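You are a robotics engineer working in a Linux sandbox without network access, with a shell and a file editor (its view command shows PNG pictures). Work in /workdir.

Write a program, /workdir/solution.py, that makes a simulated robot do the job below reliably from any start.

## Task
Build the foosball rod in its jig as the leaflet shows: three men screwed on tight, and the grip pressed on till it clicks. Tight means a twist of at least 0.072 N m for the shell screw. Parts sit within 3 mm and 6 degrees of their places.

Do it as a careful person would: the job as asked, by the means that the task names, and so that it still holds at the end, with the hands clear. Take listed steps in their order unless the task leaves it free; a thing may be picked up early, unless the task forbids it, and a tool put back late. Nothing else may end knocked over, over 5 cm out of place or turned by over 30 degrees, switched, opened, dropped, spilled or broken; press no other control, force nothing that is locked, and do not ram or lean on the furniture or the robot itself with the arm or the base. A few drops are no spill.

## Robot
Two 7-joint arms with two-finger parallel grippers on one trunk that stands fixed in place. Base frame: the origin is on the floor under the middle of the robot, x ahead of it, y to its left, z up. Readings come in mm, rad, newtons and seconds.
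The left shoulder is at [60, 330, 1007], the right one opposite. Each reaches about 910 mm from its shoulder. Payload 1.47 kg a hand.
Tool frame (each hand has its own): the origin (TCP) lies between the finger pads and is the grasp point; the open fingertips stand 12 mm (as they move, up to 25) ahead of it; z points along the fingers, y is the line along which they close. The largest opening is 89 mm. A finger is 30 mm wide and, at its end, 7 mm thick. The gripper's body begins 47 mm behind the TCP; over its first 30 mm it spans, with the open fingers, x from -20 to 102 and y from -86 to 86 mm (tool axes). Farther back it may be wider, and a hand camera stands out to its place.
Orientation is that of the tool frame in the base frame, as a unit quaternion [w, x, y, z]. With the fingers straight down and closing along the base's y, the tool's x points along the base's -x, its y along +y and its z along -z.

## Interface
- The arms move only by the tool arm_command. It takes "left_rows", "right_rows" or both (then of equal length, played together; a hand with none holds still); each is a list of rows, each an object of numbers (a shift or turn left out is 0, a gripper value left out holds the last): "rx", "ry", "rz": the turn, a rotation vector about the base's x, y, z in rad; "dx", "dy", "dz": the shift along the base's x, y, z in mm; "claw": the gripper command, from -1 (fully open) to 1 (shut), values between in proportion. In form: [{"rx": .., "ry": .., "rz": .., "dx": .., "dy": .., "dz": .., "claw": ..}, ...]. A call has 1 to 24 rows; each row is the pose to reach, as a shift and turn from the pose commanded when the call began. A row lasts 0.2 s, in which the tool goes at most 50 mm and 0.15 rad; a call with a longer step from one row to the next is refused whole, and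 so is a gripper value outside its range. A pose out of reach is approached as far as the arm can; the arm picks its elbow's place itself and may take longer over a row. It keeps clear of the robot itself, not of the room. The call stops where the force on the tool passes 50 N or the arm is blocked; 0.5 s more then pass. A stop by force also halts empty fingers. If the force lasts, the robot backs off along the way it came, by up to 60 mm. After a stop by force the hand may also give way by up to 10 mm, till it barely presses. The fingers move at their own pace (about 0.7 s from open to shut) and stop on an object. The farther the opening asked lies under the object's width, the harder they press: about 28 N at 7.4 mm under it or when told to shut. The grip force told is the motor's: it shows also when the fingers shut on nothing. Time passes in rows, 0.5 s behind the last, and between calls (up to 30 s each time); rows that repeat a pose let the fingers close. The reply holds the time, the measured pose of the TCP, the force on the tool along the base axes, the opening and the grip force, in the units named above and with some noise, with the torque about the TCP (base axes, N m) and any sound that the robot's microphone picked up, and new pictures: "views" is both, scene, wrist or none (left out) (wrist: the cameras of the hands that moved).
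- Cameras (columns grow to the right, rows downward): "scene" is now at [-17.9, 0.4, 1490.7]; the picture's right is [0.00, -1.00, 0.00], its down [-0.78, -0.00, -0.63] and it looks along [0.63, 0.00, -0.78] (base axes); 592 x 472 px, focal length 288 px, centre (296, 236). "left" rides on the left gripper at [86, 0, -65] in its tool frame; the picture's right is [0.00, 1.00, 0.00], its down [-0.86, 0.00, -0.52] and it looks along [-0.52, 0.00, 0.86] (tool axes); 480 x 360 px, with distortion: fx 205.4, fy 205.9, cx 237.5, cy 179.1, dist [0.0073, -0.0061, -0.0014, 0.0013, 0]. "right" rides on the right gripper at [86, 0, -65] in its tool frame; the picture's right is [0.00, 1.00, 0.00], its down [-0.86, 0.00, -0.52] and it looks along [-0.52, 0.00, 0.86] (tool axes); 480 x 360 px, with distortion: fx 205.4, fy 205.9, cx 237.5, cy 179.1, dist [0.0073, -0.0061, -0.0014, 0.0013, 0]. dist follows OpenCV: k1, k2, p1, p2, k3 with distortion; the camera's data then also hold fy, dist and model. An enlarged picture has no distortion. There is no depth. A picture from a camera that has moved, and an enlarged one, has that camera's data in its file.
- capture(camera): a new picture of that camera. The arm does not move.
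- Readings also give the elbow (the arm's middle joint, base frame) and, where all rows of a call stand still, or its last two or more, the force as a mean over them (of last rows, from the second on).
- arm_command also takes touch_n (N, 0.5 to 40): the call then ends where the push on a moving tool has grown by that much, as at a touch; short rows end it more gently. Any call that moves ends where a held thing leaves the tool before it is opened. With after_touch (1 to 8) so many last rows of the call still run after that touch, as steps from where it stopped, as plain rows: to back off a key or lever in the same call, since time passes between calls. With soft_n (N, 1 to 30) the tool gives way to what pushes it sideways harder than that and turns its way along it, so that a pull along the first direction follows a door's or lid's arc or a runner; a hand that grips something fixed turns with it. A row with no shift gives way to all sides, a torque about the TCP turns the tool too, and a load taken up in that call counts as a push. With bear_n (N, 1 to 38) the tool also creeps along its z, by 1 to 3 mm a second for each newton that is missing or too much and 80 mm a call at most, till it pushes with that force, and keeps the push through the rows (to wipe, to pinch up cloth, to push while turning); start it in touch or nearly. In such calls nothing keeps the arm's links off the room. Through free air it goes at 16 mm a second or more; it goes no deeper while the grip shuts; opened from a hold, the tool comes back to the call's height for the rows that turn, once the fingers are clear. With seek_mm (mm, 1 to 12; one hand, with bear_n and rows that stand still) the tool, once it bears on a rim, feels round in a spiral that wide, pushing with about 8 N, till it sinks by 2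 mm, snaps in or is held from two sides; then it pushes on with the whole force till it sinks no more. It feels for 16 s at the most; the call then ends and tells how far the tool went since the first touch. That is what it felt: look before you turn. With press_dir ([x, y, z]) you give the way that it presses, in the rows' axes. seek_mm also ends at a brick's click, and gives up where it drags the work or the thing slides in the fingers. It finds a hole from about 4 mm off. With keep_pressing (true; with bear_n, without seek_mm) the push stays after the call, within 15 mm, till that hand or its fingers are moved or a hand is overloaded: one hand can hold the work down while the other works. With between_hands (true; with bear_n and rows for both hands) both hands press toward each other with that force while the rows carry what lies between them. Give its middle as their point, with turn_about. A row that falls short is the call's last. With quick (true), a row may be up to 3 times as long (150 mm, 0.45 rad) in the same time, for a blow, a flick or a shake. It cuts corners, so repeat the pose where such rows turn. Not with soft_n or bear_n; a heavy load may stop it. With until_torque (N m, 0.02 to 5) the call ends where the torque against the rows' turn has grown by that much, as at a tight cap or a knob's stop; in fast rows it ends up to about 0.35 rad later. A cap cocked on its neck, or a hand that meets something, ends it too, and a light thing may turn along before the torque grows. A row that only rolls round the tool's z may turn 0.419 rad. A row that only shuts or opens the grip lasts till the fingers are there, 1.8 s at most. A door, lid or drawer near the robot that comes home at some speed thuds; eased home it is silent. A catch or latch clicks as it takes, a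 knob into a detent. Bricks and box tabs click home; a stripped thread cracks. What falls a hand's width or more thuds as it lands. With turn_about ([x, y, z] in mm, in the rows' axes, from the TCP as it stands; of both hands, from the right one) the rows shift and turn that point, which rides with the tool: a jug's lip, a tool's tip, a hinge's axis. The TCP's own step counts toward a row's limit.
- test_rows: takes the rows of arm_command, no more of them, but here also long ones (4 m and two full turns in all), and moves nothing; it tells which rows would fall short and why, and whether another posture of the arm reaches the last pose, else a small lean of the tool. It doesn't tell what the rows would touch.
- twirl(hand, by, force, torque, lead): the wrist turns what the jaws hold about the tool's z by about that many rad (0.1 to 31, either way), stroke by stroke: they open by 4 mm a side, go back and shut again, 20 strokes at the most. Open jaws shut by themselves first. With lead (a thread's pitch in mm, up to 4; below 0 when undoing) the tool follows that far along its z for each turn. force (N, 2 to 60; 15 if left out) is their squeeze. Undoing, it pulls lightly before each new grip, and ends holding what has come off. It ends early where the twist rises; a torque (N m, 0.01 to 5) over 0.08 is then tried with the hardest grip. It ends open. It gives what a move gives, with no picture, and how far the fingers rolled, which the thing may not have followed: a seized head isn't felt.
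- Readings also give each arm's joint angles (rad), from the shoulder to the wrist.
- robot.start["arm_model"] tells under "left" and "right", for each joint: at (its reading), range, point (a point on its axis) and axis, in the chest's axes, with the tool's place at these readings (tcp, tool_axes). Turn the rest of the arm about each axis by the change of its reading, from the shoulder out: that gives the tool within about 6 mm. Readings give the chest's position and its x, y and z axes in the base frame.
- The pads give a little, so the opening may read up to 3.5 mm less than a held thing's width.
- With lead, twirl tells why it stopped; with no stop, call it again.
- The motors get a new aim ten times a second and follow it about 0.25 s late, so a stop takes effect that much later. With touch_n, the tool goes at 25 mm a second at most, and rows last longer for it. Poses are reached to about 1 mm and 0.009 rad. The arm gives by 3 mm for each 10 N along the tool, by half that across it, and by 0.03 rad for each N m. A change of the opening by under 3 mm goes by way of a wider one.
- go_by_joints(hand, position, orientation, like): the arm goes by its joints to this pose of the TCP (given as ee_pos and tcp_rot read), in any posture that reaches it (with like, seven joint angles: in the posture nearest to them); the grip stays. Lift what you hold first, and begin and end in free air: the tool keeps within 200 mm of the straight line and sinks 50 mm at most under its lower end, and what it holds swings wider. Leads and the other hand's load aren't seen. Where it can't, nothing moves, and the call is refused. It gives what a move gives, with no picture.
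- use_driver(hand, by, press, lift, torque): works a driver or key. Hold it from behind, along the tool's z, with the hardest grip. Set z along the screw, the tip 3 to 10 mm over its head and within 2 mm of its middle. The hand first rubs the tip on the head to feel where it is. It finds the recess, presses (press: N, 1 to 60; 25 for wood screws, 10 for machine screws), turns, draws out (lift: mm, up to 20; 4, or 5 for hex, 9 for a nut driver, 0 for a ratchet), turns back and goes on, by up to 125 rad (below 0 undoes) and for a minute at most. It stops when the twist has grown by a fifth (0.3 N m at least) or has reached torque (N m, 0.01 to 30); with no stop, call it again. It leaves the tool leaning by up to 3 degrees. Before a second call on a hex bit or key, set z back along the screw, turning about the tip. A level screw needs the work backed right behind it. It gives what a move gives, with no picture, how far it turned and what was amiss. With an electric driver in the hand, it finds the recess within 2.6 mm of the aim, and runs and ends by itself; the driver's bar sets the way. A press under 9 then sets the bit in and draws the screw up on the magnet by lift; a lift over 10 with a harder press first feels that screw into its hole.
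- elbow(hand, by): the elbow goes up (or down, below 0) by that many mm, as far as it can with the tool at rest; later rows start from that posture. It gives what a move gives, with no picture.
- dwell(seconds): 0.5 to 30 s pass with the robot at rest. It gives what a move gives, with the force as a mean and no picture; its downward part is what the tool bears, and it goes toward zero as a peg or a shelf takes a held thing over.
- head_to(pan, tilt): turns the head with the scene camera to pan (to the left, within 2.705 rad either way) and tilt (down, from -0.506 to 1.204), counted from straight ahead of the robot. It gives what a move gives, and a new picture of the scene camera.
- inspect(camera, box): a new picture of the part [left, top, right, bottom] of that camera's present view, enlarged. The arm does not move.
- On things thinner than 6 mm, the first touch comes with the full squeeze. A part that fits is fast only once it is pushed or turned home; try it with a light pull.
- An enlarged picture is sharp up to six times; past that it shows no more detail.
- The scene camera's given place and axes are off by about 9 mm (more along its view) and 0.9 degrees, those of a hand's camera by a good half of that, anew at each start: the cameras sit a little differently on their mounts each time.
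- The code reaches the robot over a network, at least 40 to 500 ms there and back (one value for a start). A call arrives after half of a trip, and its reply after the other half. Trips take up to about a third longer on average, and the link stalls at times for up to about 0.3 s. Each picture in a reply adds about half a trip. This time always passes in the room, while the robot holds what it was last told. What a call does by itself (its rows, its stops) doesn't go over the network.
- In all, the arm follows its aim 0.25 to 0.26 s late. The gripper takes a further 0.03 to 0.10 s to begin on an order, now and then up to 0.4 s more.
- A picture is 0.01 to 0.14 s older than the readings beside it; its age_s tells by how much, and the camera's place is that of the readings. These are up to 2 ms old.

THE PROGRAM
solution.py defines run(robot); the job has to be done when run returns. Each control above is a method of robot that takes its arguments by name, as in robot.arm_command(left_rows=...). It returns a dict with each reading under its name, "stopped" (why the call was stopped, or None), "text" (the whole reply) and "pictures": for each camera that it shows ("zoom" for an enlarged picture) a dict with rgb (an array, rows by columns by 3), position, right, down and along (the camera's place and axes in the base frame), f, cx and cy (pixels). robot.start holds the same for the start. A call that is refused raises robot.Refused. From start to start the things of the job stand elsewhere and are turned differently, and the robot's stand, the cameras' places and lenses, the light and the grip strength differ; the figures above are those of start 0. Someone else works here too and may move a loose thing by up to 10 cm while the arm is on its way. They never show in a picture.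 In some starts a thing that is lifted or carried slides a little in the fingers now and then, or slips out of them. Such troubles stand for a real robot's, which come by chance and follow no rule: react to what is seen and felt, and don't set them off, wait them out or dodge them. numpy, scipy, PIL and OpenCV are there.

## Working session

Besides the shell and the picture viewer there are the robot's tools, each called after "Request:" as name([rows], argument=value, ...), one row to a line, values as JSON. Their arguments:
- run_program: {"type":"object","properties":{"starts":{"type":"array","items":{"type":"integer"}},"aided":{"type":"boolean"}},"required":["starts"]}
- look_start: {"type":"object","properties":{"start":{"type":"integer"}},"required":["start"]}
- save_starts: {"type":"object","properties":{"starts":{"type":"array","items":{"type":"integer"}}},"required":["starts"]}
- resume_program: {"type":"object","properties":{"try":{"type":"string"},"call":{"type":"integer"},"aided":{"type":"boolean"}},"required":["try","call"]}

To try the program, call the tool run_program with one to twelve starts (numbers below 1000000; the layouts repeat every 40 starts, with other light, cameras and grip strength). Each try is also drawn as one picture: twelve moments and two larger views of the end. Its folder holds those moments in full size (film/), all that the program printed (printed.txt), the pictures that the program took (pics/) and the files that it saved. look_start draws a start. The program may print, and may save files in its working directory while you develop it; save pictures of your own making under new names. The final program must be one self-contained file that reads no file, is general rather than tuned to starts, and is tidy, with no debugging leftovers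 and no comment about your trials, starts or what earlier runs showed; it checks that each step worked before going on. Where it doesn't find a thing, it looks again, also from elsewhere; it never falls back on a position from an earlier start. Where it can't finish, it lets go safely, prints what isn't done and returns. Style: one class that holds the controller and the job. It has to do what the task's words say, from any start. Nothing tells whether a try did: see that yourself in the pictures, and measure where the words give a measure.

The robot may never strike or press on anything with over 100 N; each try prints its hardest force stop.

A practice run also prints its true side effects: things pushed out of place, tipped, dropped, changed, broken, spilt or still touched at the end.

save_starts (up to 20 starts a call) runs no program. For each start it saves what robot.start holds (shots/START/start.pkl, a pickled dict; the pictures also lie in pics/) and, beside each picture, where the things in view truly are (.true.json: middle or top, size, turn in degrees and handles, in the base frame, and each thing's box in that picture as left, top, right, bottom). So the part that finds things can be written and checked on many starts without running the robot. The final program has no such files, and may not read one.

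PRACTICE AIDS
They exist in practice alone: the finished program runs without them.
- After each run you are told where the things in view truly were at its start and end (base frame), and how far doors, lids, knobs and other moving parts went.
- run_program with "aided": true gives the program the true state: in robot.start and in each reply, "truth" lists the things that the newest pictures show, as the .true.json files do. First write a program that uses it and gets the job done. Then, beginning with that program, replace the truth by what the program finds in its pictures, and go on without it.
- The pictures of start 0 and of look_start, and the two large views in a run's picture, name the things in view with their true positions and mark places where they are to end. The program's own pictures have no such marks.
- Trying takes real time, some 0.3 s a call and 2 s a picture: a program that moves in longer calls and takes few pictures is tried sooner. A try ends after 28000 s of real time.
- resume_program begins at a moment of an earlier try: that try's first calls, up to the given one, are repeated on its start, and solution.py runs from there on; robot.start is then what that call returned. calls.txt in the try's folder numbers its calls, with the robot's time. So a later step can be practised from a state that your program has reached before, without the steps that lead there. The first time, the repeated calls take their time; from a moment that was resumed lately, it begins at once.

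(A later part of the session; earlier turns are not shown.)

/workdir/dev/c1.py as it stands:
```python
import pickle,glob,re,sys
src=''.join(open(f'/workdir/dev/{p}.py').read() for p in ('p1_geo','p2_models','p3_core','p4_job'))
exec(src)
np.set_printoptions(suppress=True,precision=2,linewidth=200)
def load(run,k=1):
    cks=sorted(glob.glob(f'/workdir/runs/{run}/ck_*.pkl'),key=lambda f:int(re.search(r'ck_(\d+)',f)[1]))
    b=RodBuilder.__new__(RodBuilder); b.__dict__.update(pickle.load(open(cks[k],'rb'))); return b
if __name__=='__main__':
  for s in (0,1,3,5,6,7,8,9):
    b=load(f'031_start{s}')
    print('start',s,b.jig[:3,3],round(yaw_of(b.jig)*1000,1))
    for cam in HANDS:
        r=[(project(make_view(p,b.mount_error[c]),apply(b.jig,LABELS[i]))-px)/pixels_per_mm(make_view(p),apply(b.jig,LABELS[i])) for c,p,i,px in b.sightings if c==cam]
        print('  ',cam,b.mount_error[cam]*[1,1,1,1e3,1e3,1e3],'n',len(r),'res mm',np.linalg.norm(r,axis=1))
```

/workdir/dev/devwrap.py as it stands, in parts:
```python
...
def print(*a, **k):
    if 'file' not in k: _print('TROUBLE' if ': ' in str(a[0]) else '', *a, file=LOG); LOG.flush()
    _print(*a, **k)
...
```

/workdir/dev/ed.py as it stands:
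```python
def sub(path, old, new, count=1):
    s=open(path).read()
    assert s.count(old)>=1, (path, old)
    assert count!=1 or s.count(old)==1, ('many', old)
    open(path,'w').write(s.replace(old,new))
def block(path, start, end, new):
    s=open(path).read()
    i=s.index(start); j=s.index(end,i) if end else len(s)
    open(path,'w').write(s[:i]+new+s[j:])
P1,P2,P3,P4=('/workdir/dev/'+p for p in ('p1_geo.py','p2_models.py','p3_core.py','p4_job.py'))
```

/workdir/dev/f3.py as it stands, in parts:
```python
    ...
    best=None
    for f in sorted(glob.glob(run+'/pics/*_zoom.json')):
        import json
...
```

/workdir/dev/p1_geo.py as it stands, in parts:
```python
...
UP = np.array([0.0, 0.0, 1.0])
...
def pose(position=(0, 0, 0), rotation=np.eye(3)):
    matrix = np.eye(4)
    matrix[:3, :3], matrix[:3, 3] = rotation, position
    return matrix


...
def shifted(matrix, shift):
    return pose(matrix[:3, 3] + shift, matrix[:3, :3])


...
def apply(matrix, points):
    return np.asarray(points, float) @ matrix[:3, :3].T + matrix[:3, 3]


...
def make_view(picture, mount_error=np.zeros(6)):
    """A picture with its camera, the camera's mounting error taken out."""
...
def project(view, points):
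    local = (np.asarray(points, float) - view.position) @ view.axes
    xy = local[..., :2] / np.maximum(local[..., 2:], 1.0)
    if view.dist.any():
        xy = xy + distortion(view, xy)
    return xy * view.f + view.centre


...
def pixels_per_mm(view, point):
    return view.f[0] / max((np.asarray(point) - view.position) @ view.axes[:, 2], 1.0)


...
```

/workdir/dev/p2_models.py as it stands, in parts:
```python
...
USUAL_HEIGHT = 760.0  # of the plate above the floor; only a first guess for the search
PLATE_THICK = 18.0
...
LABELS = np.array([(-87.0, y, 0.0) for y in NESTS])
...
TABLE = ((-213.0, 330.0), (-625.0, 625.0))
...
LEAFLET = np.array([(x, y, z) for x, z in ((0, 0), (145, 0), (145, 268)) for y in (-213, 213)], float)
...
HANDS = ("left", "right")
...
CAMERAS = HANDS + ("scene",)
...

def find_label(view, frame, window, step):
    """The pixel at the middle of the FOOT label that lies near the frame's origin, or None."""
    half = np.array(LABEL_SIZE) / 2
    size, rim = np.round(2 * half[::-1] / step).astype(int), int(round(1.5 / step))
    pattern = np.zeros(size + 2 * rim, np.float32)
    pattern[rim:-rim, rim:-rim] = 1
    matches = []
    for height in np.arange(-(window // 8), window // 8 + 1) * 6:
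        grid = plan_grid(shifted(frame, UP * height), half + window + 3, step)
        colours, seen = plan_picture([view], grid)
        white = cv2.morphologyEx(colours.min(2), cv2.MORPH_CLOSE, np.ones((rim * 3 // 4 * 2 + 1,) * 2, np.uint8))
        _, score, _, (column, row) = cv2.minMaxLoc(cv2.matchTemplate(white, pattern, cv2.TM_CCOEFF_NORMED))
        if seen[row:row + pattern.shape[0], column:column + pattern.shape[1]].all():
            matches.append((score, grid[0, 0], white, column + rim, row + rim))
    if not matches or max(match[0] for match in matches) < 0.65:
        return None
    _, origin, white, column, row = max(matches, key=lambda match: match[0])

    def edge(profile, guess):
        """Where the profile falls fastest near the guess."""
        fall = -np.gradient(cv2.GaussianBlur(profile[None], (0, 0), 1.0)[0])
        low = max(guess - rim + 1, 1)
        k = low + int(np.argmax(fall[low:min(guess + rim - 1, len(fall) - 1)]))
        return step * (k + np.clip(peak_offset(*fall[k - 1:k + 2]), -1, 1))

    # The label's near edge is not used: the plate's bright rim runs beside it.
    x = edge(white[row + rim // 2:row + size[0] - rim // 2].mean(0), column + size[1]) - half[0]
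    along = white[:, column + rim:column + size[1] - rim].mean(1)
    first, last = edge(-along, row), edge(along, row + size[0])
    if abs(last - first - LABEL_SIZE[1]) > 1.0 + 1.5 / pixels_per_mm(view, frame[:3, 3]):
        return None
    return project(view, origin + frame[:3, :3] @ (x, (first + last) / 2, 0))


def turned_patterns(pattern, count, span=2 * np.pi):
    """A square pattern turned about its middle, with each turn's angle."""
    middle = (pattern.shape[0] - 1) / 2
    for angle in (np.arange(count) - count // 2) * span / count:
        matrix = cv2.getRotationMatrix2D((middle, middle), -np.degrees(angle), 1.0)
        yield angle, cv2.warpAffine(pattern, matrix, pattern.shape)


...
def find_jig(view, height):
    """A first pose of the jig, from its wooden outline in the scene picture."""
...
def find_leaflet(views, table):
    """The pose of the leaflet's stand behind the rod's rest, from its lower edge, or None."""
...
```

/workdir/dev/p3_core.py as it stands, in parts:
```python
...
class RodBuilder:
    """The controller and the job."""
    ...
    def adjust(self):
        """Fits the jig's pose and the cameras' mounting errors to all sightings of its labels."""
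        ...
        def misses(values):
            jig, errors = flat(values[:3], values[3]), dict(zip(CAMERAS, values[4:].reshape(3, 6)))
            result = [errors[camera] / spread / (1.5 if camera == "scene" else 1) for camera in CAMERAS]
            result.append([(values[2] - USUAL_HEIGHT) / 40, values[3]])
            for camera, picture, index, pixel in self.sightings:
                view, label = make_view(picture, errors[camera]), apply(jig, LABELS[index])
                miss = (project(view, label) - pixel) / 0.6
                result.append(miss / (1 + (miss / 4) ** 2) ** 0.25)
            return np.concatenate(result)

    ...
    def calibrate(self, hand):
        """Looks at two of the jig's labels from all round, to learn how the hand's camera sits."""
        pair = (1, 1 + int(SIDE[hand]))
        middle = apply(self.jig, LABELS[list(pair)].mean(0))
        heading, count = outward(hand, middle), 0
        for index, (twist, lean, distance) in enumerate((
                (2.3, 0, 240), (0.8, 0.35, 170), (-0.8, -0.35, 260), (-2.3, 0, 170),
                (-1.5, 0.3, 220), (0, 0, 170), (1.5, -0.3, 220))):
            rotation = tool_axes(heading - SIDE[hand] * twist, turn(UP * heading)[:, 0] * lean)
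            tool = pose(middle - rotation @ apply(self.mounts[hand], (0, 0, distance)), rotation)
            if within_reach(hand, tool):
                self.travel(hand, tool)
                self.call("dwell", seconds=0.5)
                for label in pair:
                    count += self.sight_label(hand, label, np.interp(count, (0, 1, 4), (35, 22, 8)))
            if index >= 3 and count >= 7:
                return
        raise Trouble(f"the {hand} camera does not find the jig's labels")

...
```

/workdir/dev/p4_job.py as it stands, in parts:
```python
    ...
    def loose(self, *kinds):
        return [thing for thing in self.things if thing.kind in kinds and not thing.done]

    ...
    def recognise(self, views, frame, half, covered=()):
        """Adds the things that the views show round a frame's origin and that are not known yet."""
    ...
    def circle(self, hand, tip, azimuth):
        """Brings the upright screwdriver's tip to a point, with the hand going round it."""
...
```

View /workdir/dev/m.png

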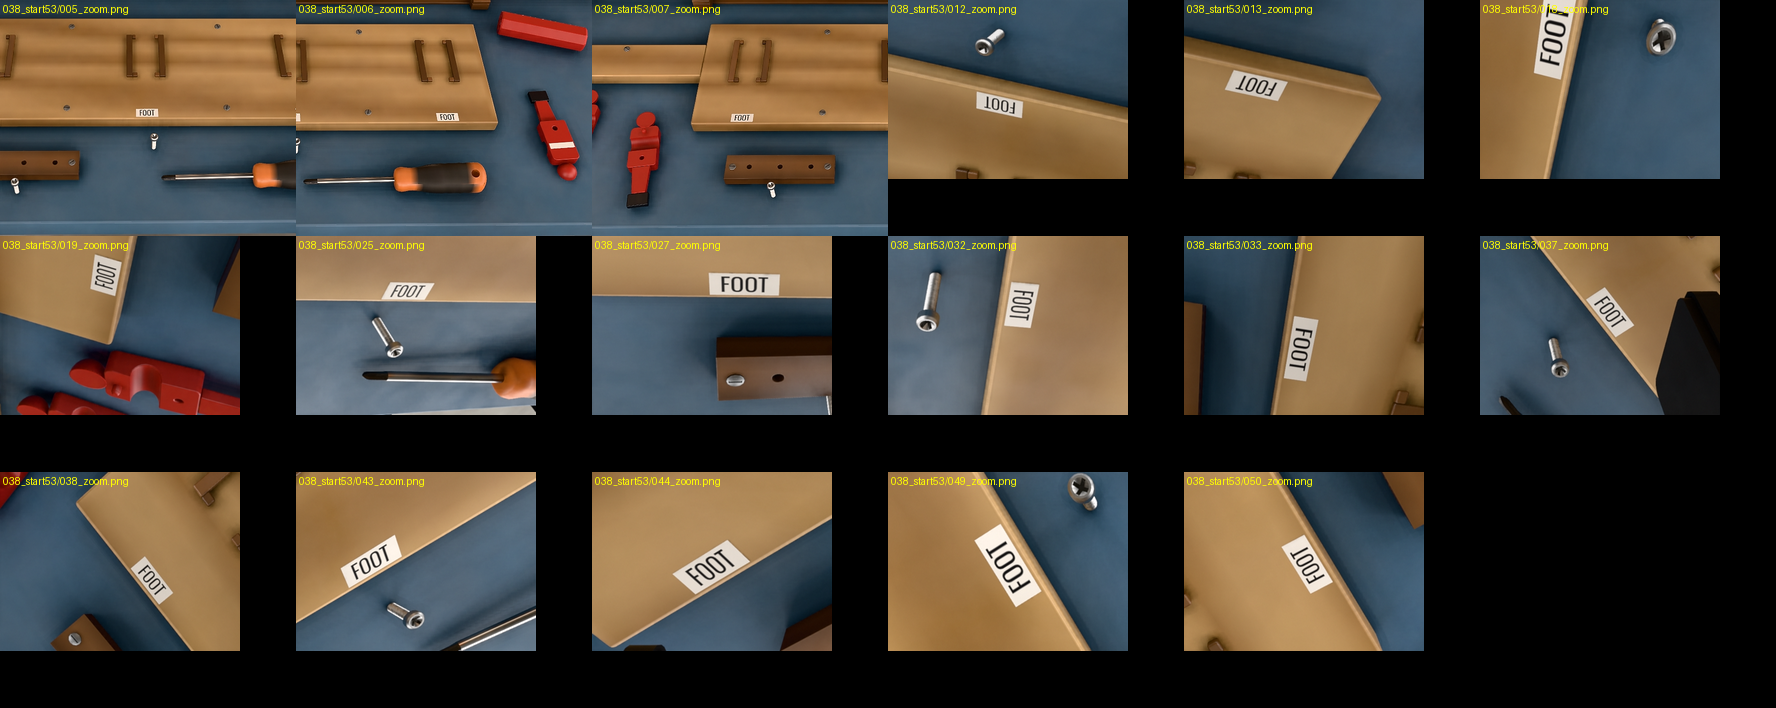

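```bash
cd /workdir/dev; cat > r1.py <<'E'
from c1 import *
import json
def pic(f):
    d=json.load(open(f)); d['rgb']=cv2.imread(f[:-4]+'png')[...,::-1].copy(); return d
run='/workdir/runs/038_start53/pics/'
zs=sorted(glob.glob(run+'*_zoom.json'))
b=RodBuilder.__new__(RodBuilder); b.mount_error={c:np.zeros(6) for c in CAMERAS}; b.sightings=[]
b.jig=find_jig(make_view(pic(run+'004_scene.json')),USUAL_HEIGHT); print(b.jig[:3,3])
src2=src[src.index('def find_label'):src.index('def turned_patterns')].replace("    if not matches or","    print('   scores',np.round([m[0] for m in matches],2))\n    if not matches or").replace("    if abs(last - first","    print('   len',round(last-first,2))\n    if abs(last - first")
exec(src2)
count=0
for k,f in enumerate(zs):
    cam='scene' if k<3 else 'left'; idx=(1,0,2)[k] if k<3 else (1,2)[(k-3)%2]
    w=45 if k<3 else np.interp(count,(0,1,4),(35,22,8))
    v=make_view(pic(f),b.mount_error[cam])
    px=find_label(v,b.jig@pose(LABELS[idx]),w,0.4 if k<3 else 0.15)
    if px is not None:
        b.sightings.append((cam,{**v.picture,'rgb':None},idx,px)); b.adjust(); count+=k>=3
    print(f[-13:],idx,w,px,b.jig[:3,3],b.mount_error[cam]*[1,1,1,1e3,1e3,1e3])
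E
python3 r1.py
```

```text
[538. -16. 760.]
   scores [0.87 0.88 0.89 0.9  0.91 0.92 0.93 0.94 0.93 0.93 0.93]
   len 26.38
005_zoom.json 1 45 [293.64 225.07] [545.3  -13.47 760.  ] [ 0. -0.  0.  0.  0. -0.]
   scores [0.85 0.86 0.89 0.91 0.91 0.93 0.95 0.94 0.94 0.94 0.92]
   len 26.46
006_zoom.json 0 45 [302.67 233.19] [534.94 -12.69 774.59] [-0.    0.34  0.39 -0.61 -0.21  0.19]
   scores [0.88 0.9  0.91 0.92 0.93 0.93 0.94 0.94 0.92 0.91 0.9 ]
   len 26.07
007_zoom.json 2 45 [299.82 235.33] [533.02 -18.47 777.48] [-0.    0.41  0.47 -0.64  6.65 -5.84]
   scores [0.95 0.95 0.91 0.85 0.8  0.75 0.71 0.68 0.67]
   len 25.76
012_zoom.json 1 35.0 [222.89 209.6 ] [534.97 -21.5  779.21] [ 0.69 -0.27  0.27  0.14  0.47  0.1 ]
   scores [0.87 0.81 0.76 0.7  0.55]
   len 24.61
013_zoom.json 2 22.0 None [534.97 -21.5  779.21] [ 0.69 -0.27  0.27  0.14  0.47  0.1 ]
   scores []
018_zoom.json 1 22.0 None [534.97 -21.5  779.21] [ 0.69 -0.27  0.27  0.14  0.47  0.1 ]
   scores [0.81 0.45 0.43 0.41 0.45]
   len 24.03
019_zoom.json 2 22.0 None [534.97 -21.5  779.21] [ 0.69 -0.27  0.27  0.14  0.47  0.1 ]
   scores [0.88 0.85 0.82 0.54 0.64]
   len 24.54
025_zoom.json 1 22.0 None [534.97 -21.5  779.21] [ 0.69 -0.27  0.27  0.14  0.47  0.1 ]
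   scores [0.88 0.84 0.8  0.48 0.47]
   len 24.72
027_zoom.json 2 22.0 None [534.97 -21.5  779.21] [ 0.69 -0.27  0.27  0.14  0.47  0.1 ]
   scores [0.84 0.78 0.74 0.71 0.56]
   len 24.2
032_zoom.json 1 22.0 None [534.97 -21.5  779.21] [ 0.69 -0.27  0.27  0.14  0.47  0.1 ]
   scores [0.84 0.76 0.71 0.68 0.65]
   len 24.21
033_zoom.json 2 22.0 None [534.97 -21.5  779.21] [ 0.69 -0.27  0.27  0.14  0.47  0.1 ]
   scores [0.86 0.82 0.79 0.77 0.76]
   len 24.63
037_zoom.json 1 22.0 None [534.97 -21.5  779.21] [ 0.69 -0.27  0.27  0.14  0.47  0.1 ]
   scores [0.88 0.82 0.78 0.75 0.73]
   len 24.69
038_zoom.json 2 22.0 [303.   217.69] [537.57 -30.84 775.09] [-5.1  -1.55 -1.91  1.07 -3.09 -0.57]
   scores [0.88 0.83 0.81 0.79 0.74]
   len 24.96
043_zoom.json 1 17.333333333333332 [149.77 181.17] [543.3  -30.05 760.15] [ 2.05 -1.94 -7.04  3.02 -0.56  1.85]
   scores [0.88 0.96 0.9 ]
   len 26.13
044_zoom.json 2 12.666666666666666 [237.35 191.18] [543.37 -29.91 758.68] [ 2.36 -2.66 -5.26  3.58 -1.43  0.23]
   scores [0.9  0.96 0.93]
   len 26.13
049_zoom.json 1 8.0 [239.9  187.94] [543.5  -29.84 758.36] [ 2.36 -3.32 -5.02  1.27 -1.38  0.11]
   scores [0.94 0.97 0.94]
   len 25.97
050_zoom.json 2 8.0 [246.3  184.78] [543.16 -30.14 758.15] [ 2.28 -3.82 -4.93 -0.96 -1.35  4.12]
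```

```bash
cd /workdir/dev; cat > e4.py <<'E'
from ed import *
sub(P3,"np.interp(count, (0, 1, 4), (35, 22, 8))","np.interp(count, (0, 2, 5), (40, 32, 8))")
sub(P3,"if index >= 3 and count >= 7:","if count >= 8:")
sub(P3,"(values[2] - USUAL_HEIGHT) / 40","(values[2] - USUAL_HEIGHT) / 15")
E
python3 e4.py; cat > d0.py <<'E'
from c1 import *
def data(kinds):
    out=[]
    for f in sorted(glob.glob('/workdir/runs/0*/data_*.pkl')):
        d=Record(**pickle.load(open(f,'rb')))
        if d.kind in kinds: d.tag=re.sub(r'.*/0(\d+)_start(\d+)/data_0(\d+).pkl',r'\2.\3',f); out.append(d)
    return out
def sheet(ims,cols,name='m.png'):
    ims=list(ims)
    while len(ims)%cols: ims.append(ims[0]*0)
    cv2.imwrite('/workdir/dev/'+name,np.vstack([np.hstack(ims[i:i+cols]) for i in range(0,len(ims),cols)])[...,::-1])
def tile(v,text,pts=(),size=(240,180),col=(0,255,0)):
    im=cv2.resize(v.rgb,size,interpolation=cv2.INTER_AREA); s=size[0]/v.rgb.shape[1]
    for p in (project(v,pts) if len(pts) else []): cv2.circle(im,tuple(np.round(((p+.5)*s-.5)*16).astype(int)),6,col,-1,cv2.LINE_AA,4)
    cv2.putText(im,text,(2,12),0,0.4,(255,255,0),1); return im
if __name__=='__main__':
    D=data(sys.argv[1].split(','))
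    sheet([tile(d.close[-1],f"{d.tag} {d.kind[0]} t{d.true['tilt']} z{int(d.true['centre'][2]-758)}") for d in D if d.close],7); print(len(D),[len(d.close) for d in D])
E
python3 d0.py back,front
```

```text
31 [3, 3, 3, 3, 3, 3, 3, 3, 3, 3, 3, 3, 3, 3, 3, 3, 3, 3, 3, 3, 3, 3, 3, 3, 3, 3, 3, 3, 3, 3, 3]
```

View /workdir/dev/m.png

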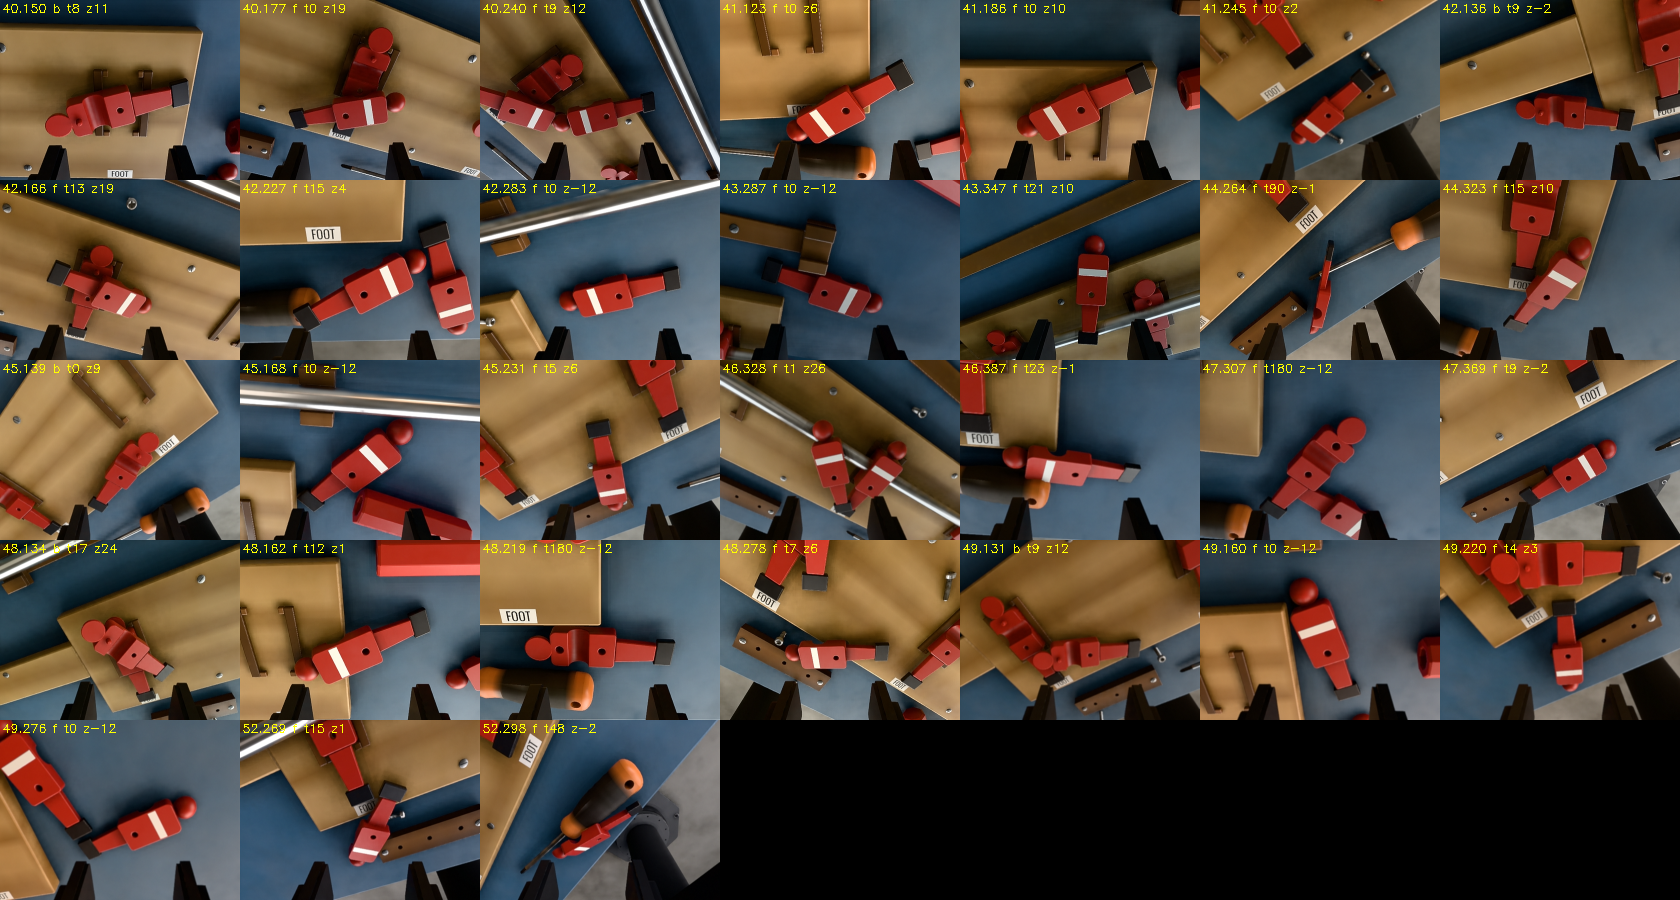

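```bash
cd /workdir/dev; python3 d0.py screw,grip,driver
```

```text
38 [3, 3, 3, 3, 3, 3, 3, 3, 3, 3, 3, 3, 3, 3, 3, 3, 3, 3, 3, 3, 3, 3, 3, 3, 3, 3, 3, 3, 3, 3, 3, 3, 3, 3, 3, 3, 3, 3]
```

View /workdir/dev/m.png

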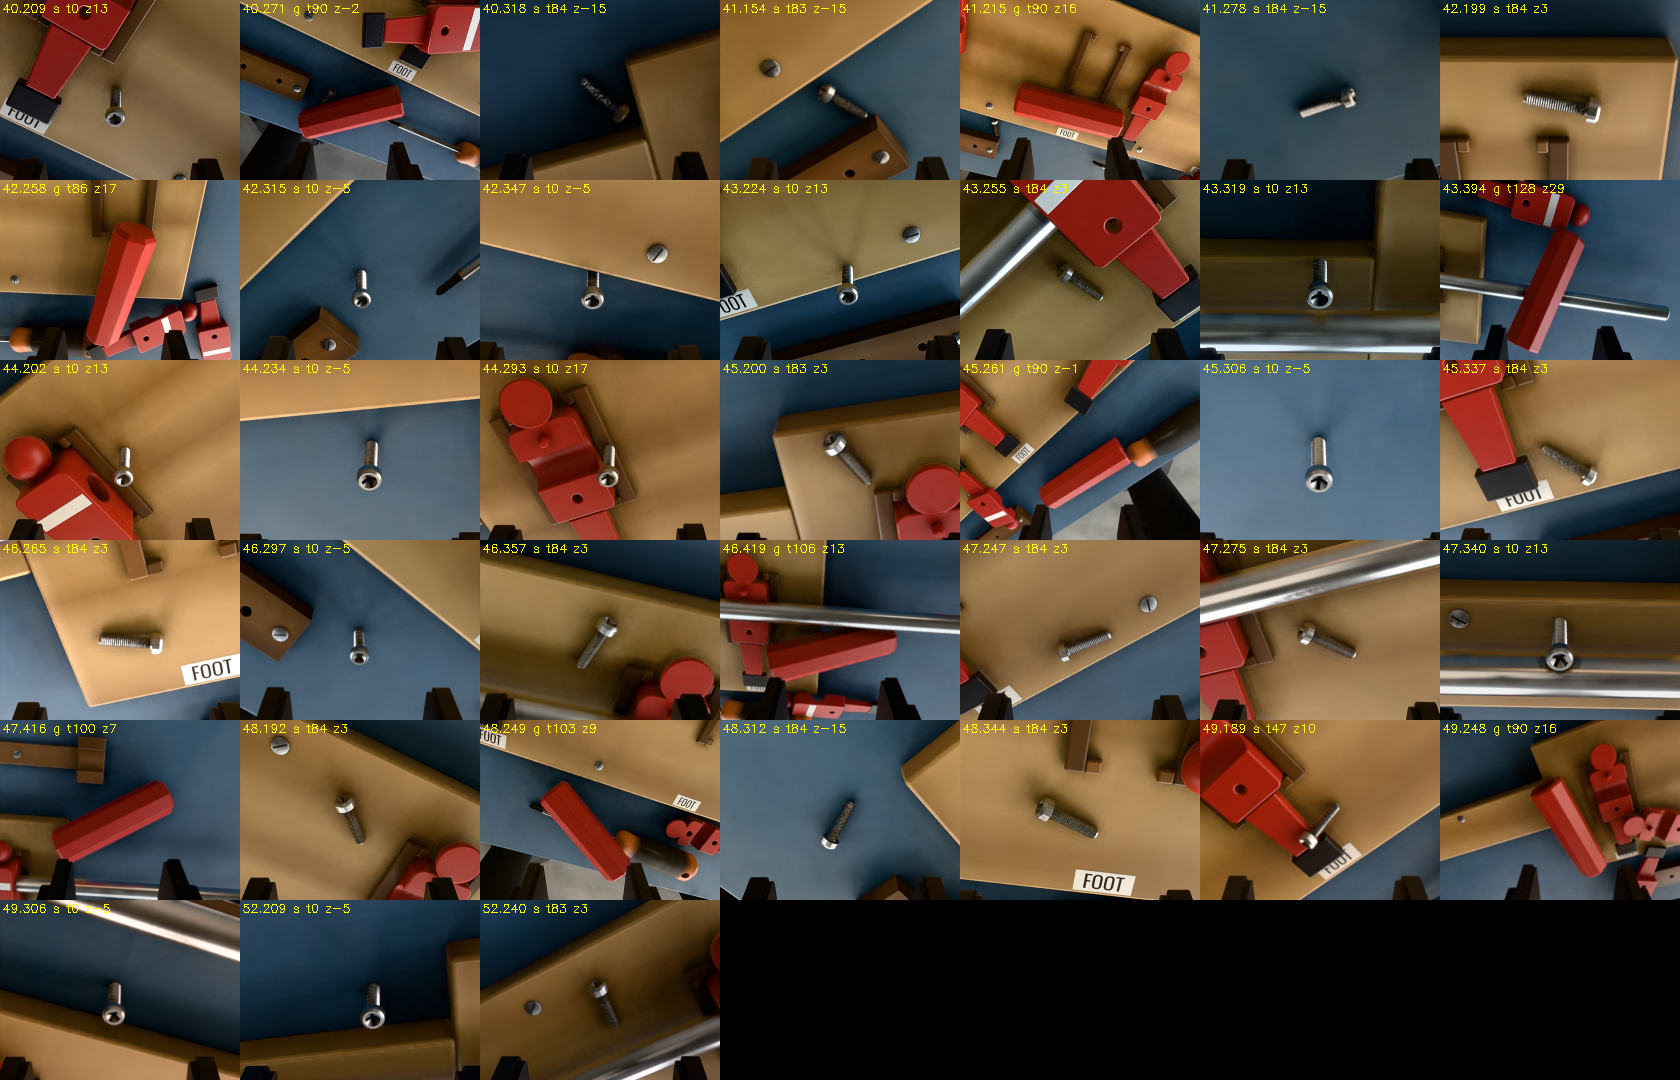

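```bash
cd /workdir/dev; grep -h "DROPPED driver" ../runs/038*/log.txt | head -3; cat > d1.py <<'E'
from d0 import *
def builder(d):
    b=RodBuilder.__new__(RodBuilder); b.jig=d.jig; b.held=dict.fromkeys(HANDS); b.clutter=d.clutter; b.failed_grasps=[]
    b.things=[t for t in d.others if t.done or t.kind=='rod']
    return b
def crop(views,c,r,pts=(),text='',size=(200,160)):
    v=max(views,key=lambda v:-abs(project(v,c)[0]-v.rgb.shape[1]/2)); s=size[0]/(2*r*pixels_per_mm(v,c)); q=project(v,c)
    M=np.array([[s,0,size[0]/2-s*q[0]],[0,s,size[1]/2-s*q[1]]]); im=cv2.warpAffine(v.rgb,M,size,flags=cv2.INTER_CUBIC)
    for p in (project(v,pts) if len(pts) else []): cv2.circle(im,tuple(np.round((M@[*p,1])*16).astype(int)),8,(0,255,0),-1,cv2.LINE_AA,4)
    cv2.putText(im,text,(2,12),0,0.4,(255,255,0),1); return im
if __name__=='__main__':
    ims=[]
    for d in data(['screw']):
        b=builder(d); table=shifted(b.jig,-UP*PLATE_THICK); c=np.array(d.true['centre'])
        leaflet=find_leaflet(d.scene,table)
        b.recognise(d.scene,table@pose((*np.mean(TABLE,1),0)),np.ptp(TABLE,axis=1)/2,[] if leaflet is None else [apply(leaflet,LEAFLET)])
        S=b.loose('screw'); m=min(S,key=lambda s:np.linalg.norm(apply(s.pose,(13,0,0))-c),default=None)
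        e=np.linalg.norm(apply(m.pose,(13,0,0))-c) if m else 999
        ims.append(crop(d.scene,c,30,apply(m.pose,[(0,0,0),(26,0,0)]) if m else (),f"{d.tag} e{e:.0f} n{len(S)} s{m.share if m else 0:.2f}"))
    sheet(ims,8)
E
time python3 d1.py
```

```text
DROPPED driver [-96. -62.] None
DROPPED driver [101. -72.] None
DROPPED driver [-137.   20.] None
real	0m53.610s
user	0m51.193s
sys	0m1.497s
```

View /workdir/dev/m.png

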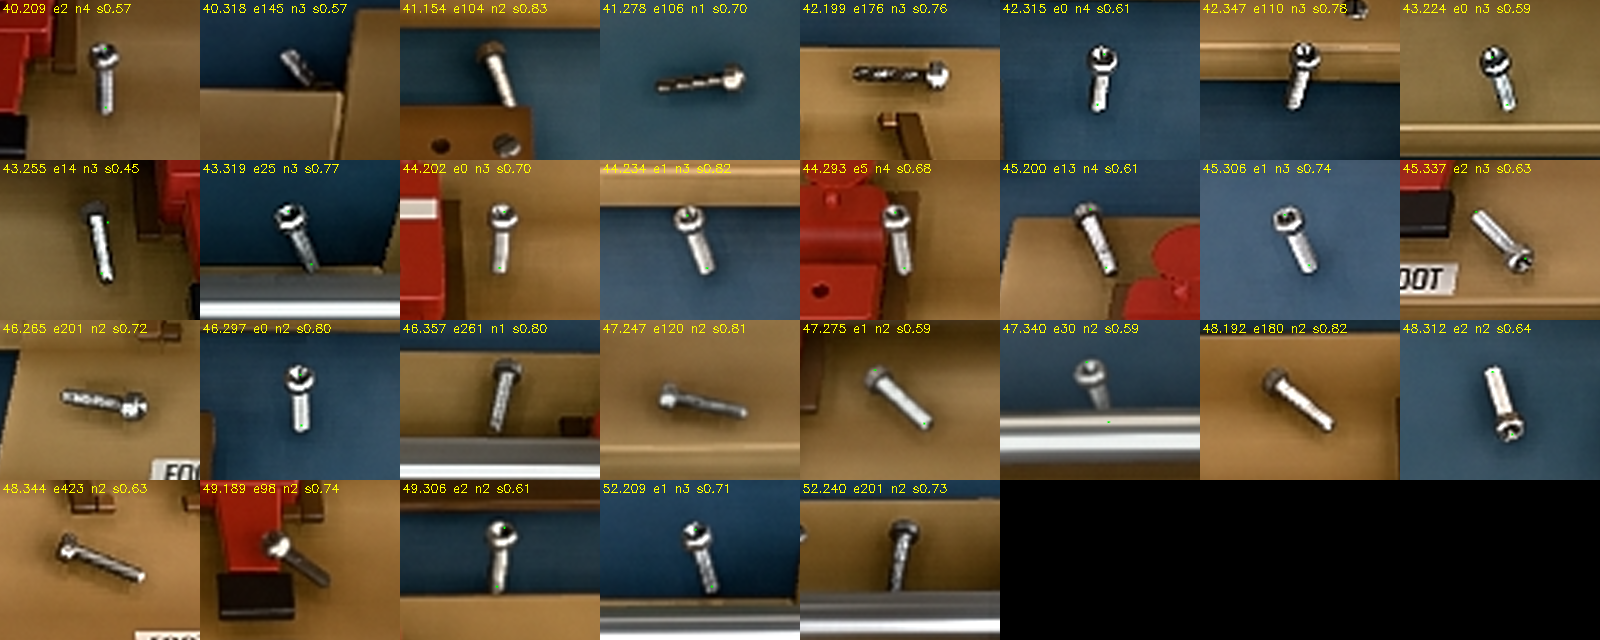

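```bash
cd /workdir; ls; ls dev; wc -l dev/p*.py; cat dev/mk.sh; cat dev/xfull.py
```

```text
dev
pics
runs
shots
solution.py
start0
a1.py
a2.py
a3.py
a4.py
a5.py
a6.py
a7.py
a8.py
bak
base.py
c1.py
cal26.pkl
d0.py
d1.py
devwrap.py
e1.py
e2.py
e3.py
e4.py
ed.py
f1.py
f2.py
f3.py
fx_00.png
fx_01.png
fx_02.png
fx_03.png
fx_04.png
fx_05.png
fx_06.png
fx_07.png
fx_08.png
fx_09.png
fx_10.png
fx_11.png
fx_12.png
fx_13.png
fx_14.png
fx_15.png
geo.py
k2.py
k3.py
kin.py
lay.py
lg.py
m.png
m1.png
mk.sh
mont.py
o1.py
o2.py
o3.py
o4.py
o5.py
off.py
p1_geo.py
p2_models.py
p3_core.py
p4_job.py
pk.py
r1.py
s1.py
s10.py
s11.py
s12.py
s2.py
s3.py
s4.py
s5.py
s6.py
s7.py
s8.py
s9.py
slips.py
t1.py
t2.py
t3.py
tw.py
x1.py
x10.py
x11.py
x12.py
x13.py
x14.py
x15.py
x16.py
x17.py
x2.py
x3.py
x4.py
x5.py
x6.py
x7.py
x8.py
x9.py
xfull.py
  325 dev/p1_geo.py
  428 dev/p2_models.py
  400 dev/p3_core.py
  711 dev/p4_job.py
   12 dev/pk.py
 1876 total
#!/bin/bash
cd /workdir/dev; cat p1_geo.py <(echo; echo) p2_models.py p3_core.py $( [ -f p4_job.py ] && echo p4_job.py ) devwrap.py $1 > ../solution.py; python3 -c "import ast;ast.parse(open('/workdir/solution.py').read())"
ATTEMPTS, SWEEPS = 3, 4
def run(robot):
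    run_from(robot)
```

```bash
cd /workdir; cat dev/p1_geo.py
```

```text
"""Builds the foosball rod: back shells, rod, front shells, screws, grip.

Lengths are in mm, angles in rad. A pose is a 4 x 4 matrix in the base frame.
"""
from functools import partial
from itertools import islice, product
from types import SimpleNamespace as Record

import cv2
import numpy as np
from scipy.optimize import least_squares
from scipy.spatial import ConvexHull, cKDTree
from scipy.spatial.transform import Rotation

# ------------------------------------------------------------------ geometry

UP = np.array([0.0, 0.0, 1.0])


def turn(vector):
    return Rotation.from_rotvec(vector).as_matrix()


def turn_vector(matrix):
    return Rotation.from_matrix(matrix).as_rotvec()


def pose(position=(0, 0, 0), rotation=np.eye(3)):
    matrix = np.eye(4)
    matrix[:3, :3], matrix[:3, 3] = rotation, position
    return matrix


def flat(position, yaw):
    return pose(position, turn(UP * yaw))


def shifted(matrix, shift):
    return pose(matrix[:3, 3] + shift, matrix[:3, :3])


def inverse(matrix):
    return pose(-matrix[:3, :3].T @ matrix[:3, 3], matrix[:3, :3].T)


def apply(matrix, points):
    return np.asarray(points, float) @ matrix[:3, :3].T + matrix[:3, 3]


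def yaw_of(matrix):
    return np.arctan2(matrix[1, 0], matrix[0, 0])


def unit(vector):
    return np.asarray(vector, float) / max(np.linalg.norm(vector), 1e-9)


def wrap(angle):
    return (angle + np.pi) % (2 * np.pi) - np.pi


def swing(a, b):
    """The smallest turn, as a vector, that takes direction a to direction b."""
    axis = np.cross(a, b)
    return unit(axis) * np.arctan2(np.linalg.norm(axis), np.dot(a, b))


def tool_axes(heading, lean=(0, 0, 0)):
    """Fingers down, the camera's side toward heading, then leaned by a turn."""
    return turn(lean) @ turn(UP * heading) @ np.diag([1.0, -1.0, -1.0])


def heading_and_lean(rotation):
    lean = swing(-UP, rotation[:3, 2])
    return yaw_of(turn(-lean) @ rotation[:3, :3]), lean


def gap(a, b):
    """How far two poses lie apart; a turn counts as at an arm of 100 mm."""
    return np.linalg.norm(np.r_[a[:3, 3] - b[:3, 3], 100 * turn_vector(a[:3, :3] @ b[:3, :3].T)])


def corners(x, y, z):
    return np.array([(a, b, c) for a in x for b in y for c in z], float)


def ring(radius, count=16, phase=0.0):
    angles = phase + np.arange(count) * 2 * np.pi / count
    return radius * np.c_[np.cos(angles), np.sin(angles)]


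def lathe(profile, count=16, phase=0.0):
    """Points of a body round the x axis, from pairs of (x, radius)."""
    return np.vstack([np.c_[np.full(count, x), ring(r, count, phase)] for x, r in profile])


# ------------------------------------------------------------------- cameras

def make_view(picture, mount_error=np.zeros(6)):
    """A picture with its camera, the camera's mounting error taken out."""
    axes = np.array([picture["right"], picture["down"], picture["along"]]).T
    axes = Rotation.from_matrix(axes).as_matrix()
    return Record(
        picture=picture, rgb=picture["rgb"], hidden=[],
        position=np.array(picture["position"], float) + axes @ mount_error[:3],
        axes=axes @ turn(mount_error[3:]),
        f=np.array([picture["f"], picture.get("fy", picture["f"])]),
        centre=np.array([picture["cx"], picture["cy"]]) - 0.5,
        dist=np.array(picture.get("dist", np.zeros(5)), float))


def distortion(view, xy):
    k1, k2, p1, p2, _ = view.dist
    x, y = xy[..., 0], xy[..., 1]
    r2 = np.minimum(x * x + y * y, 3.0)
    radial = k1 * r2 + k2 * r2 * r2
    return np.stack([x * radial + 2 * p1 * x * y + p2 * (r2 + 2 * x * x),
                     y * radial + p1 * (r2 + 2 * y * y) + 2 * p2 * x * y], -1)


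def project(view, points):
    local = (np.asarray(points, float) - view.position) @ view.axes
    xy = local[..., :2] / np.maximum(local[..., 2:], 1.0)
    if view.dist.any():
        xy = xy + distortion(view, xy)
    return xy * view.f + view.centre


def ray(view, pixel):
    seen = xy = (np.asarray(pixel, float) - view.centre) / view.f
    for _ in range(3):
        xy = seen - distortion(view, xy)
    return np.concatenate([xy, np.ones_like(xy[..., :1])], -1) @ view.axes.T


def at_height(view, pixel, z):
    direction = ray(view, pixel)
    return view.position + direction * ((z - view.position[2]) / direction[..., 2:])


def in_picture(view, pixels, margin=2):
    size = np.array(view.rgb.shape[1::-1])
    return np.all((pixels >= margin) & (pixels <= size - 1 - margin), -1)


def pixels_per_mm(view, point):
    return view.f[0] / max((np.asarray(point) - view.position) @ view.axes[:, 2], 1.0)


def sample(image, pixels):
    pixels = np.clip(pixels, -1e4, 1e4).astype(np.float32)
    return cv2.remap(image, pixels[..., 0], pixels[..., 1], cv2.INTER_LINEAR,
                     borderMode=cv2.BORDER_REPLICATE)


def plan_grid(frame, half, step):
    """Points on a frame's xy plane: x grows with the columns, y with the rows."""
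    x, y = (np.arange(-round(h / step), round(h / step) + 1) * step for h in half)
    x, y = np.meshgrid(x, y)
    return apply(frame, np.stack([x, y, np.zeros_like(x)], -1))


def plan_picture(views, grid):
    """The views' colours on a grid of points, and where any view sees them."""
    colours = np.zeros(grid.shape, np.float32)
    seen = np.zeros(grid.shape[:2], bool)
    for view in views:
        pixels = project(view, grid)
        shown = in_picture(view, pixels, 0) & ~seen
        if view.hidden:
            shown &= sample(silhouette(view, view.hidden), pixels) == 0
        colours[shown] = sample(view.rgb, pixels)[shown]
        seen |= shown
    return colours, seen


def silhouette(view, bodies):
    """The pixels that convex bodies cover."""
    mask = np.zeros(view.rgb.shape[:2], np.uint8)
    for body in bodies:
        hull = cv2.convexHull(np.round(np.clip(project(view, body), -2e4, 2e4) * 8).astype(np.int32))
        cv2.fillConvexPoly(mask, hull, 255, shift=3)
    return mask


def redness(rgb):
    """High on the red plastic, also under glare; near zero on wood, steel and table."""
    rgb = rgb.astype(np.float32)
    return rgb[..., 0] - 2 * rgb[..., 1] + rgb[..., 2]


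def colours_of(rgb):
    return 60 * np.log(rgb.astype(np.float32) + 30)


def whiteness(rgb):
    """High on steel and paper, low on all that is coloured or dark; on a logarithmic scale."""
    return 60 * np.log(rgb.min(-1).astype(np.float32) + 15)


def peak_offset(before, at, after):
    return 0.5 * (before - after) / np.minimum(before - 2 * at + after, -1e-6)


# --------------------------------------------------------------- outline fit

def edge_points(solid, pixels, spacing):
    """Points along a closed chain of corners, with their outward normals."""
    points, normals = [], []
    middle = pixels.mean(0)
    for i in range(len(solid)):
        j = (i + 1) % len(solid)
        along = pixels[j] - pixels[i]
        length = np.linalg.norm(along)
        if length < 0.3 * spacing:
            continue
        normal = np.array([along[1], -along[0]]) / length
        normal *= np.sign(normal @ (pixels[i] - middle))
        count = int(min(max(1, round(length / spacing)), 80))
        share = (np.arange(count)[:, None] + 0.5) / count
        points.append(solid[i] + share * (solid[j] - solid[i]))
        normals.append(np.tile(normal, (count, 1)))
    if not points:
        return np.zeros((0, 3)), np.zeros((0, 2))
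    return np.vstack(points), np.vstack(normals)


def depth_inside(hull, pixels):
    """How far each pixel lies inside a convex polygon (below 0 outside)."""
    along = np.roll(hull, -1, 0) - hull
    normals = np.c_[along[:, 1], -along[:, 0]]
    normals /= np.maximum(np.linalg.norm(normals, axis=1, keepdims=True), 1e-9)
    normals *= np.sign(((hull - hull.mean(0)) * normals).sum(1, keepdims=True))
    return ((hull * normals).sum(1) - pixels @ normals.T).min(1)


def outline(view, model, place):
    """The model's visible border points (its own frame) and their normals in the picture."""
    scale = pixels_per_mm(view, place[:3, 3])
    spacing = max(model.spacing * scale, 2.0)
    hulls = []
    for part in model.parts + model.covers:
        pixels = project(view, apply(place, part))
        order = cv2.convexHull(pixels.astype(np.float32), returnPoints=False)[:, 0]
        hulls.append((part[order], pixels[order]))
    points, normals = [], []
    for i, (solid, hull) in enumerate(hulls[:len(model.parts)]):
        found, normal = edge_points(solid, hull, spacing)
        pixels = project(view, apply(place, found))
        keep = model.real(found)
        for j, (_, other) in enumerate(hulls):
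            if j != i and len(other) > 2:
                keep &= depth_inside(other, pixels + normal * 0.8 * scale) < -0.3 * scale
        points.append(found[keep])
        normals.append(normal[keep])
    for mark in model.marks:
        if (view.position - apply(place, mark[0])) @ place[:3, 2] > 0:
            found, normal = edge_points(mark, project(view, apply(place, mark)), spacing / 2)
            points.append(found)
            normals.append(-normal)
    points, normals = np.vstack(points), np.vstack(normals)
    pixels = project(view, apply(place, points))
    keep = in_picture(view, pixels, 3)
    if view.hidden and len(points):
        keep &= sample(silhouette(view, view.hidden), pixels[None])[0] == 0
    return points[keep], normals[keep]


def find_edges(image, pixels, normals, reach, least):
    """Along each normal: the offset of the steepest fall of the image, and whether it is clear."""
    steps = np.arange(-int(reach) - 2, int(reach) + 3, dtype=float)
    profiles = sample(image, pixels[:, None] + steps[None, :, None] * normals[:, None])
    fall = (profiles[:, :-2] - profiles[:, 2:]).reshape(len(pixels), len(steps) - 2, -1)
    fall = fall[..., 0] if fall.shape[2] == 1 else np.linalg.norm(fall, axis=2)
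    steps = steps[1:-1]
    best = 1 + np.argmax((fall * (1 - 0.4 * np.abs(steps) / steps[-1]))[:, 1:-1], 1)
    before, at, after = (fall[np.arange(len(best)), best + k] for k in (-1, 0, 1))
    clear = (at > least) & (at >= 0.9 * np.maximum(before, after))
    return steps[best] + np.clip(peak_offset(before, at, after), -1, 1), clear


def fit_outline(views, model, guess, freedom, reaches=(4, 2, 1, 0.7)):
    """Fits a model's pose to its borders in the views.

    freedom is the guess's uncertainty along and about the model's own axes.
    Gives the pose and the share of the border that was found where it belongs.
    """
    images = [cv2.GaussianBlur(model.channel(view.rgb), (0, 0), 1.0) for view in views]
    freedom, change = np.asarray(freedom, float), np.zeros(6)

    def placed(values):
        return guess @ pose(values[:3] * freedom[:3], turn(values[3:] * freedom[3:]))

    share = 0.0
    for reach in reaches:
        place, matches, total = placed(change), [], 0
        for view, image in zip(views, images):
            points, normals = outline(view, model, place)
            if not len(points):
                continue
            scale = pixels_per_mm(view, place[:3, 3])
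            pixels = project(view, apply(place, points))
            offsets, clear = find_edges(image, pixels, normals, max(reach * scale, 2), model.contrast)
            targets = pixels + offsets[:, None] * normals
            matches.append((view, points[clear], normals[clear], targets[clear], scale))
            total += len(points)
        if sum(len(match[1]) for match in matches) < 10:
            return place, 0.0

        def misses(values):
            return np.concatenate([
                ((project(view, apply(placed(values), points)) - targets) * normals).sum(1) / scale
                for view, points, normals, targets, scale in matches])

        for _ in range(4):
            miss = misses(change)
            slope = np.array([(misses(change + 1e-3 * e) - miss) / 1e-3 for e in np.eye(6)]).T
            weight = 1 / (1 + (miss / (0.25 * reach)) ** 2) / 0.4 ** 2
            change -= np.linalg.solve(slope.T @ (slope * weight[:, None]) + np.eye(6),
                                      slope.T @ (miss * weight) + change)
        grain = max(1 / match[4] for match in matches)
        share = np.sum(np.abs(misses(change)) < model.slack + 0.5 * grain) / total
    return placed(change), share
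```

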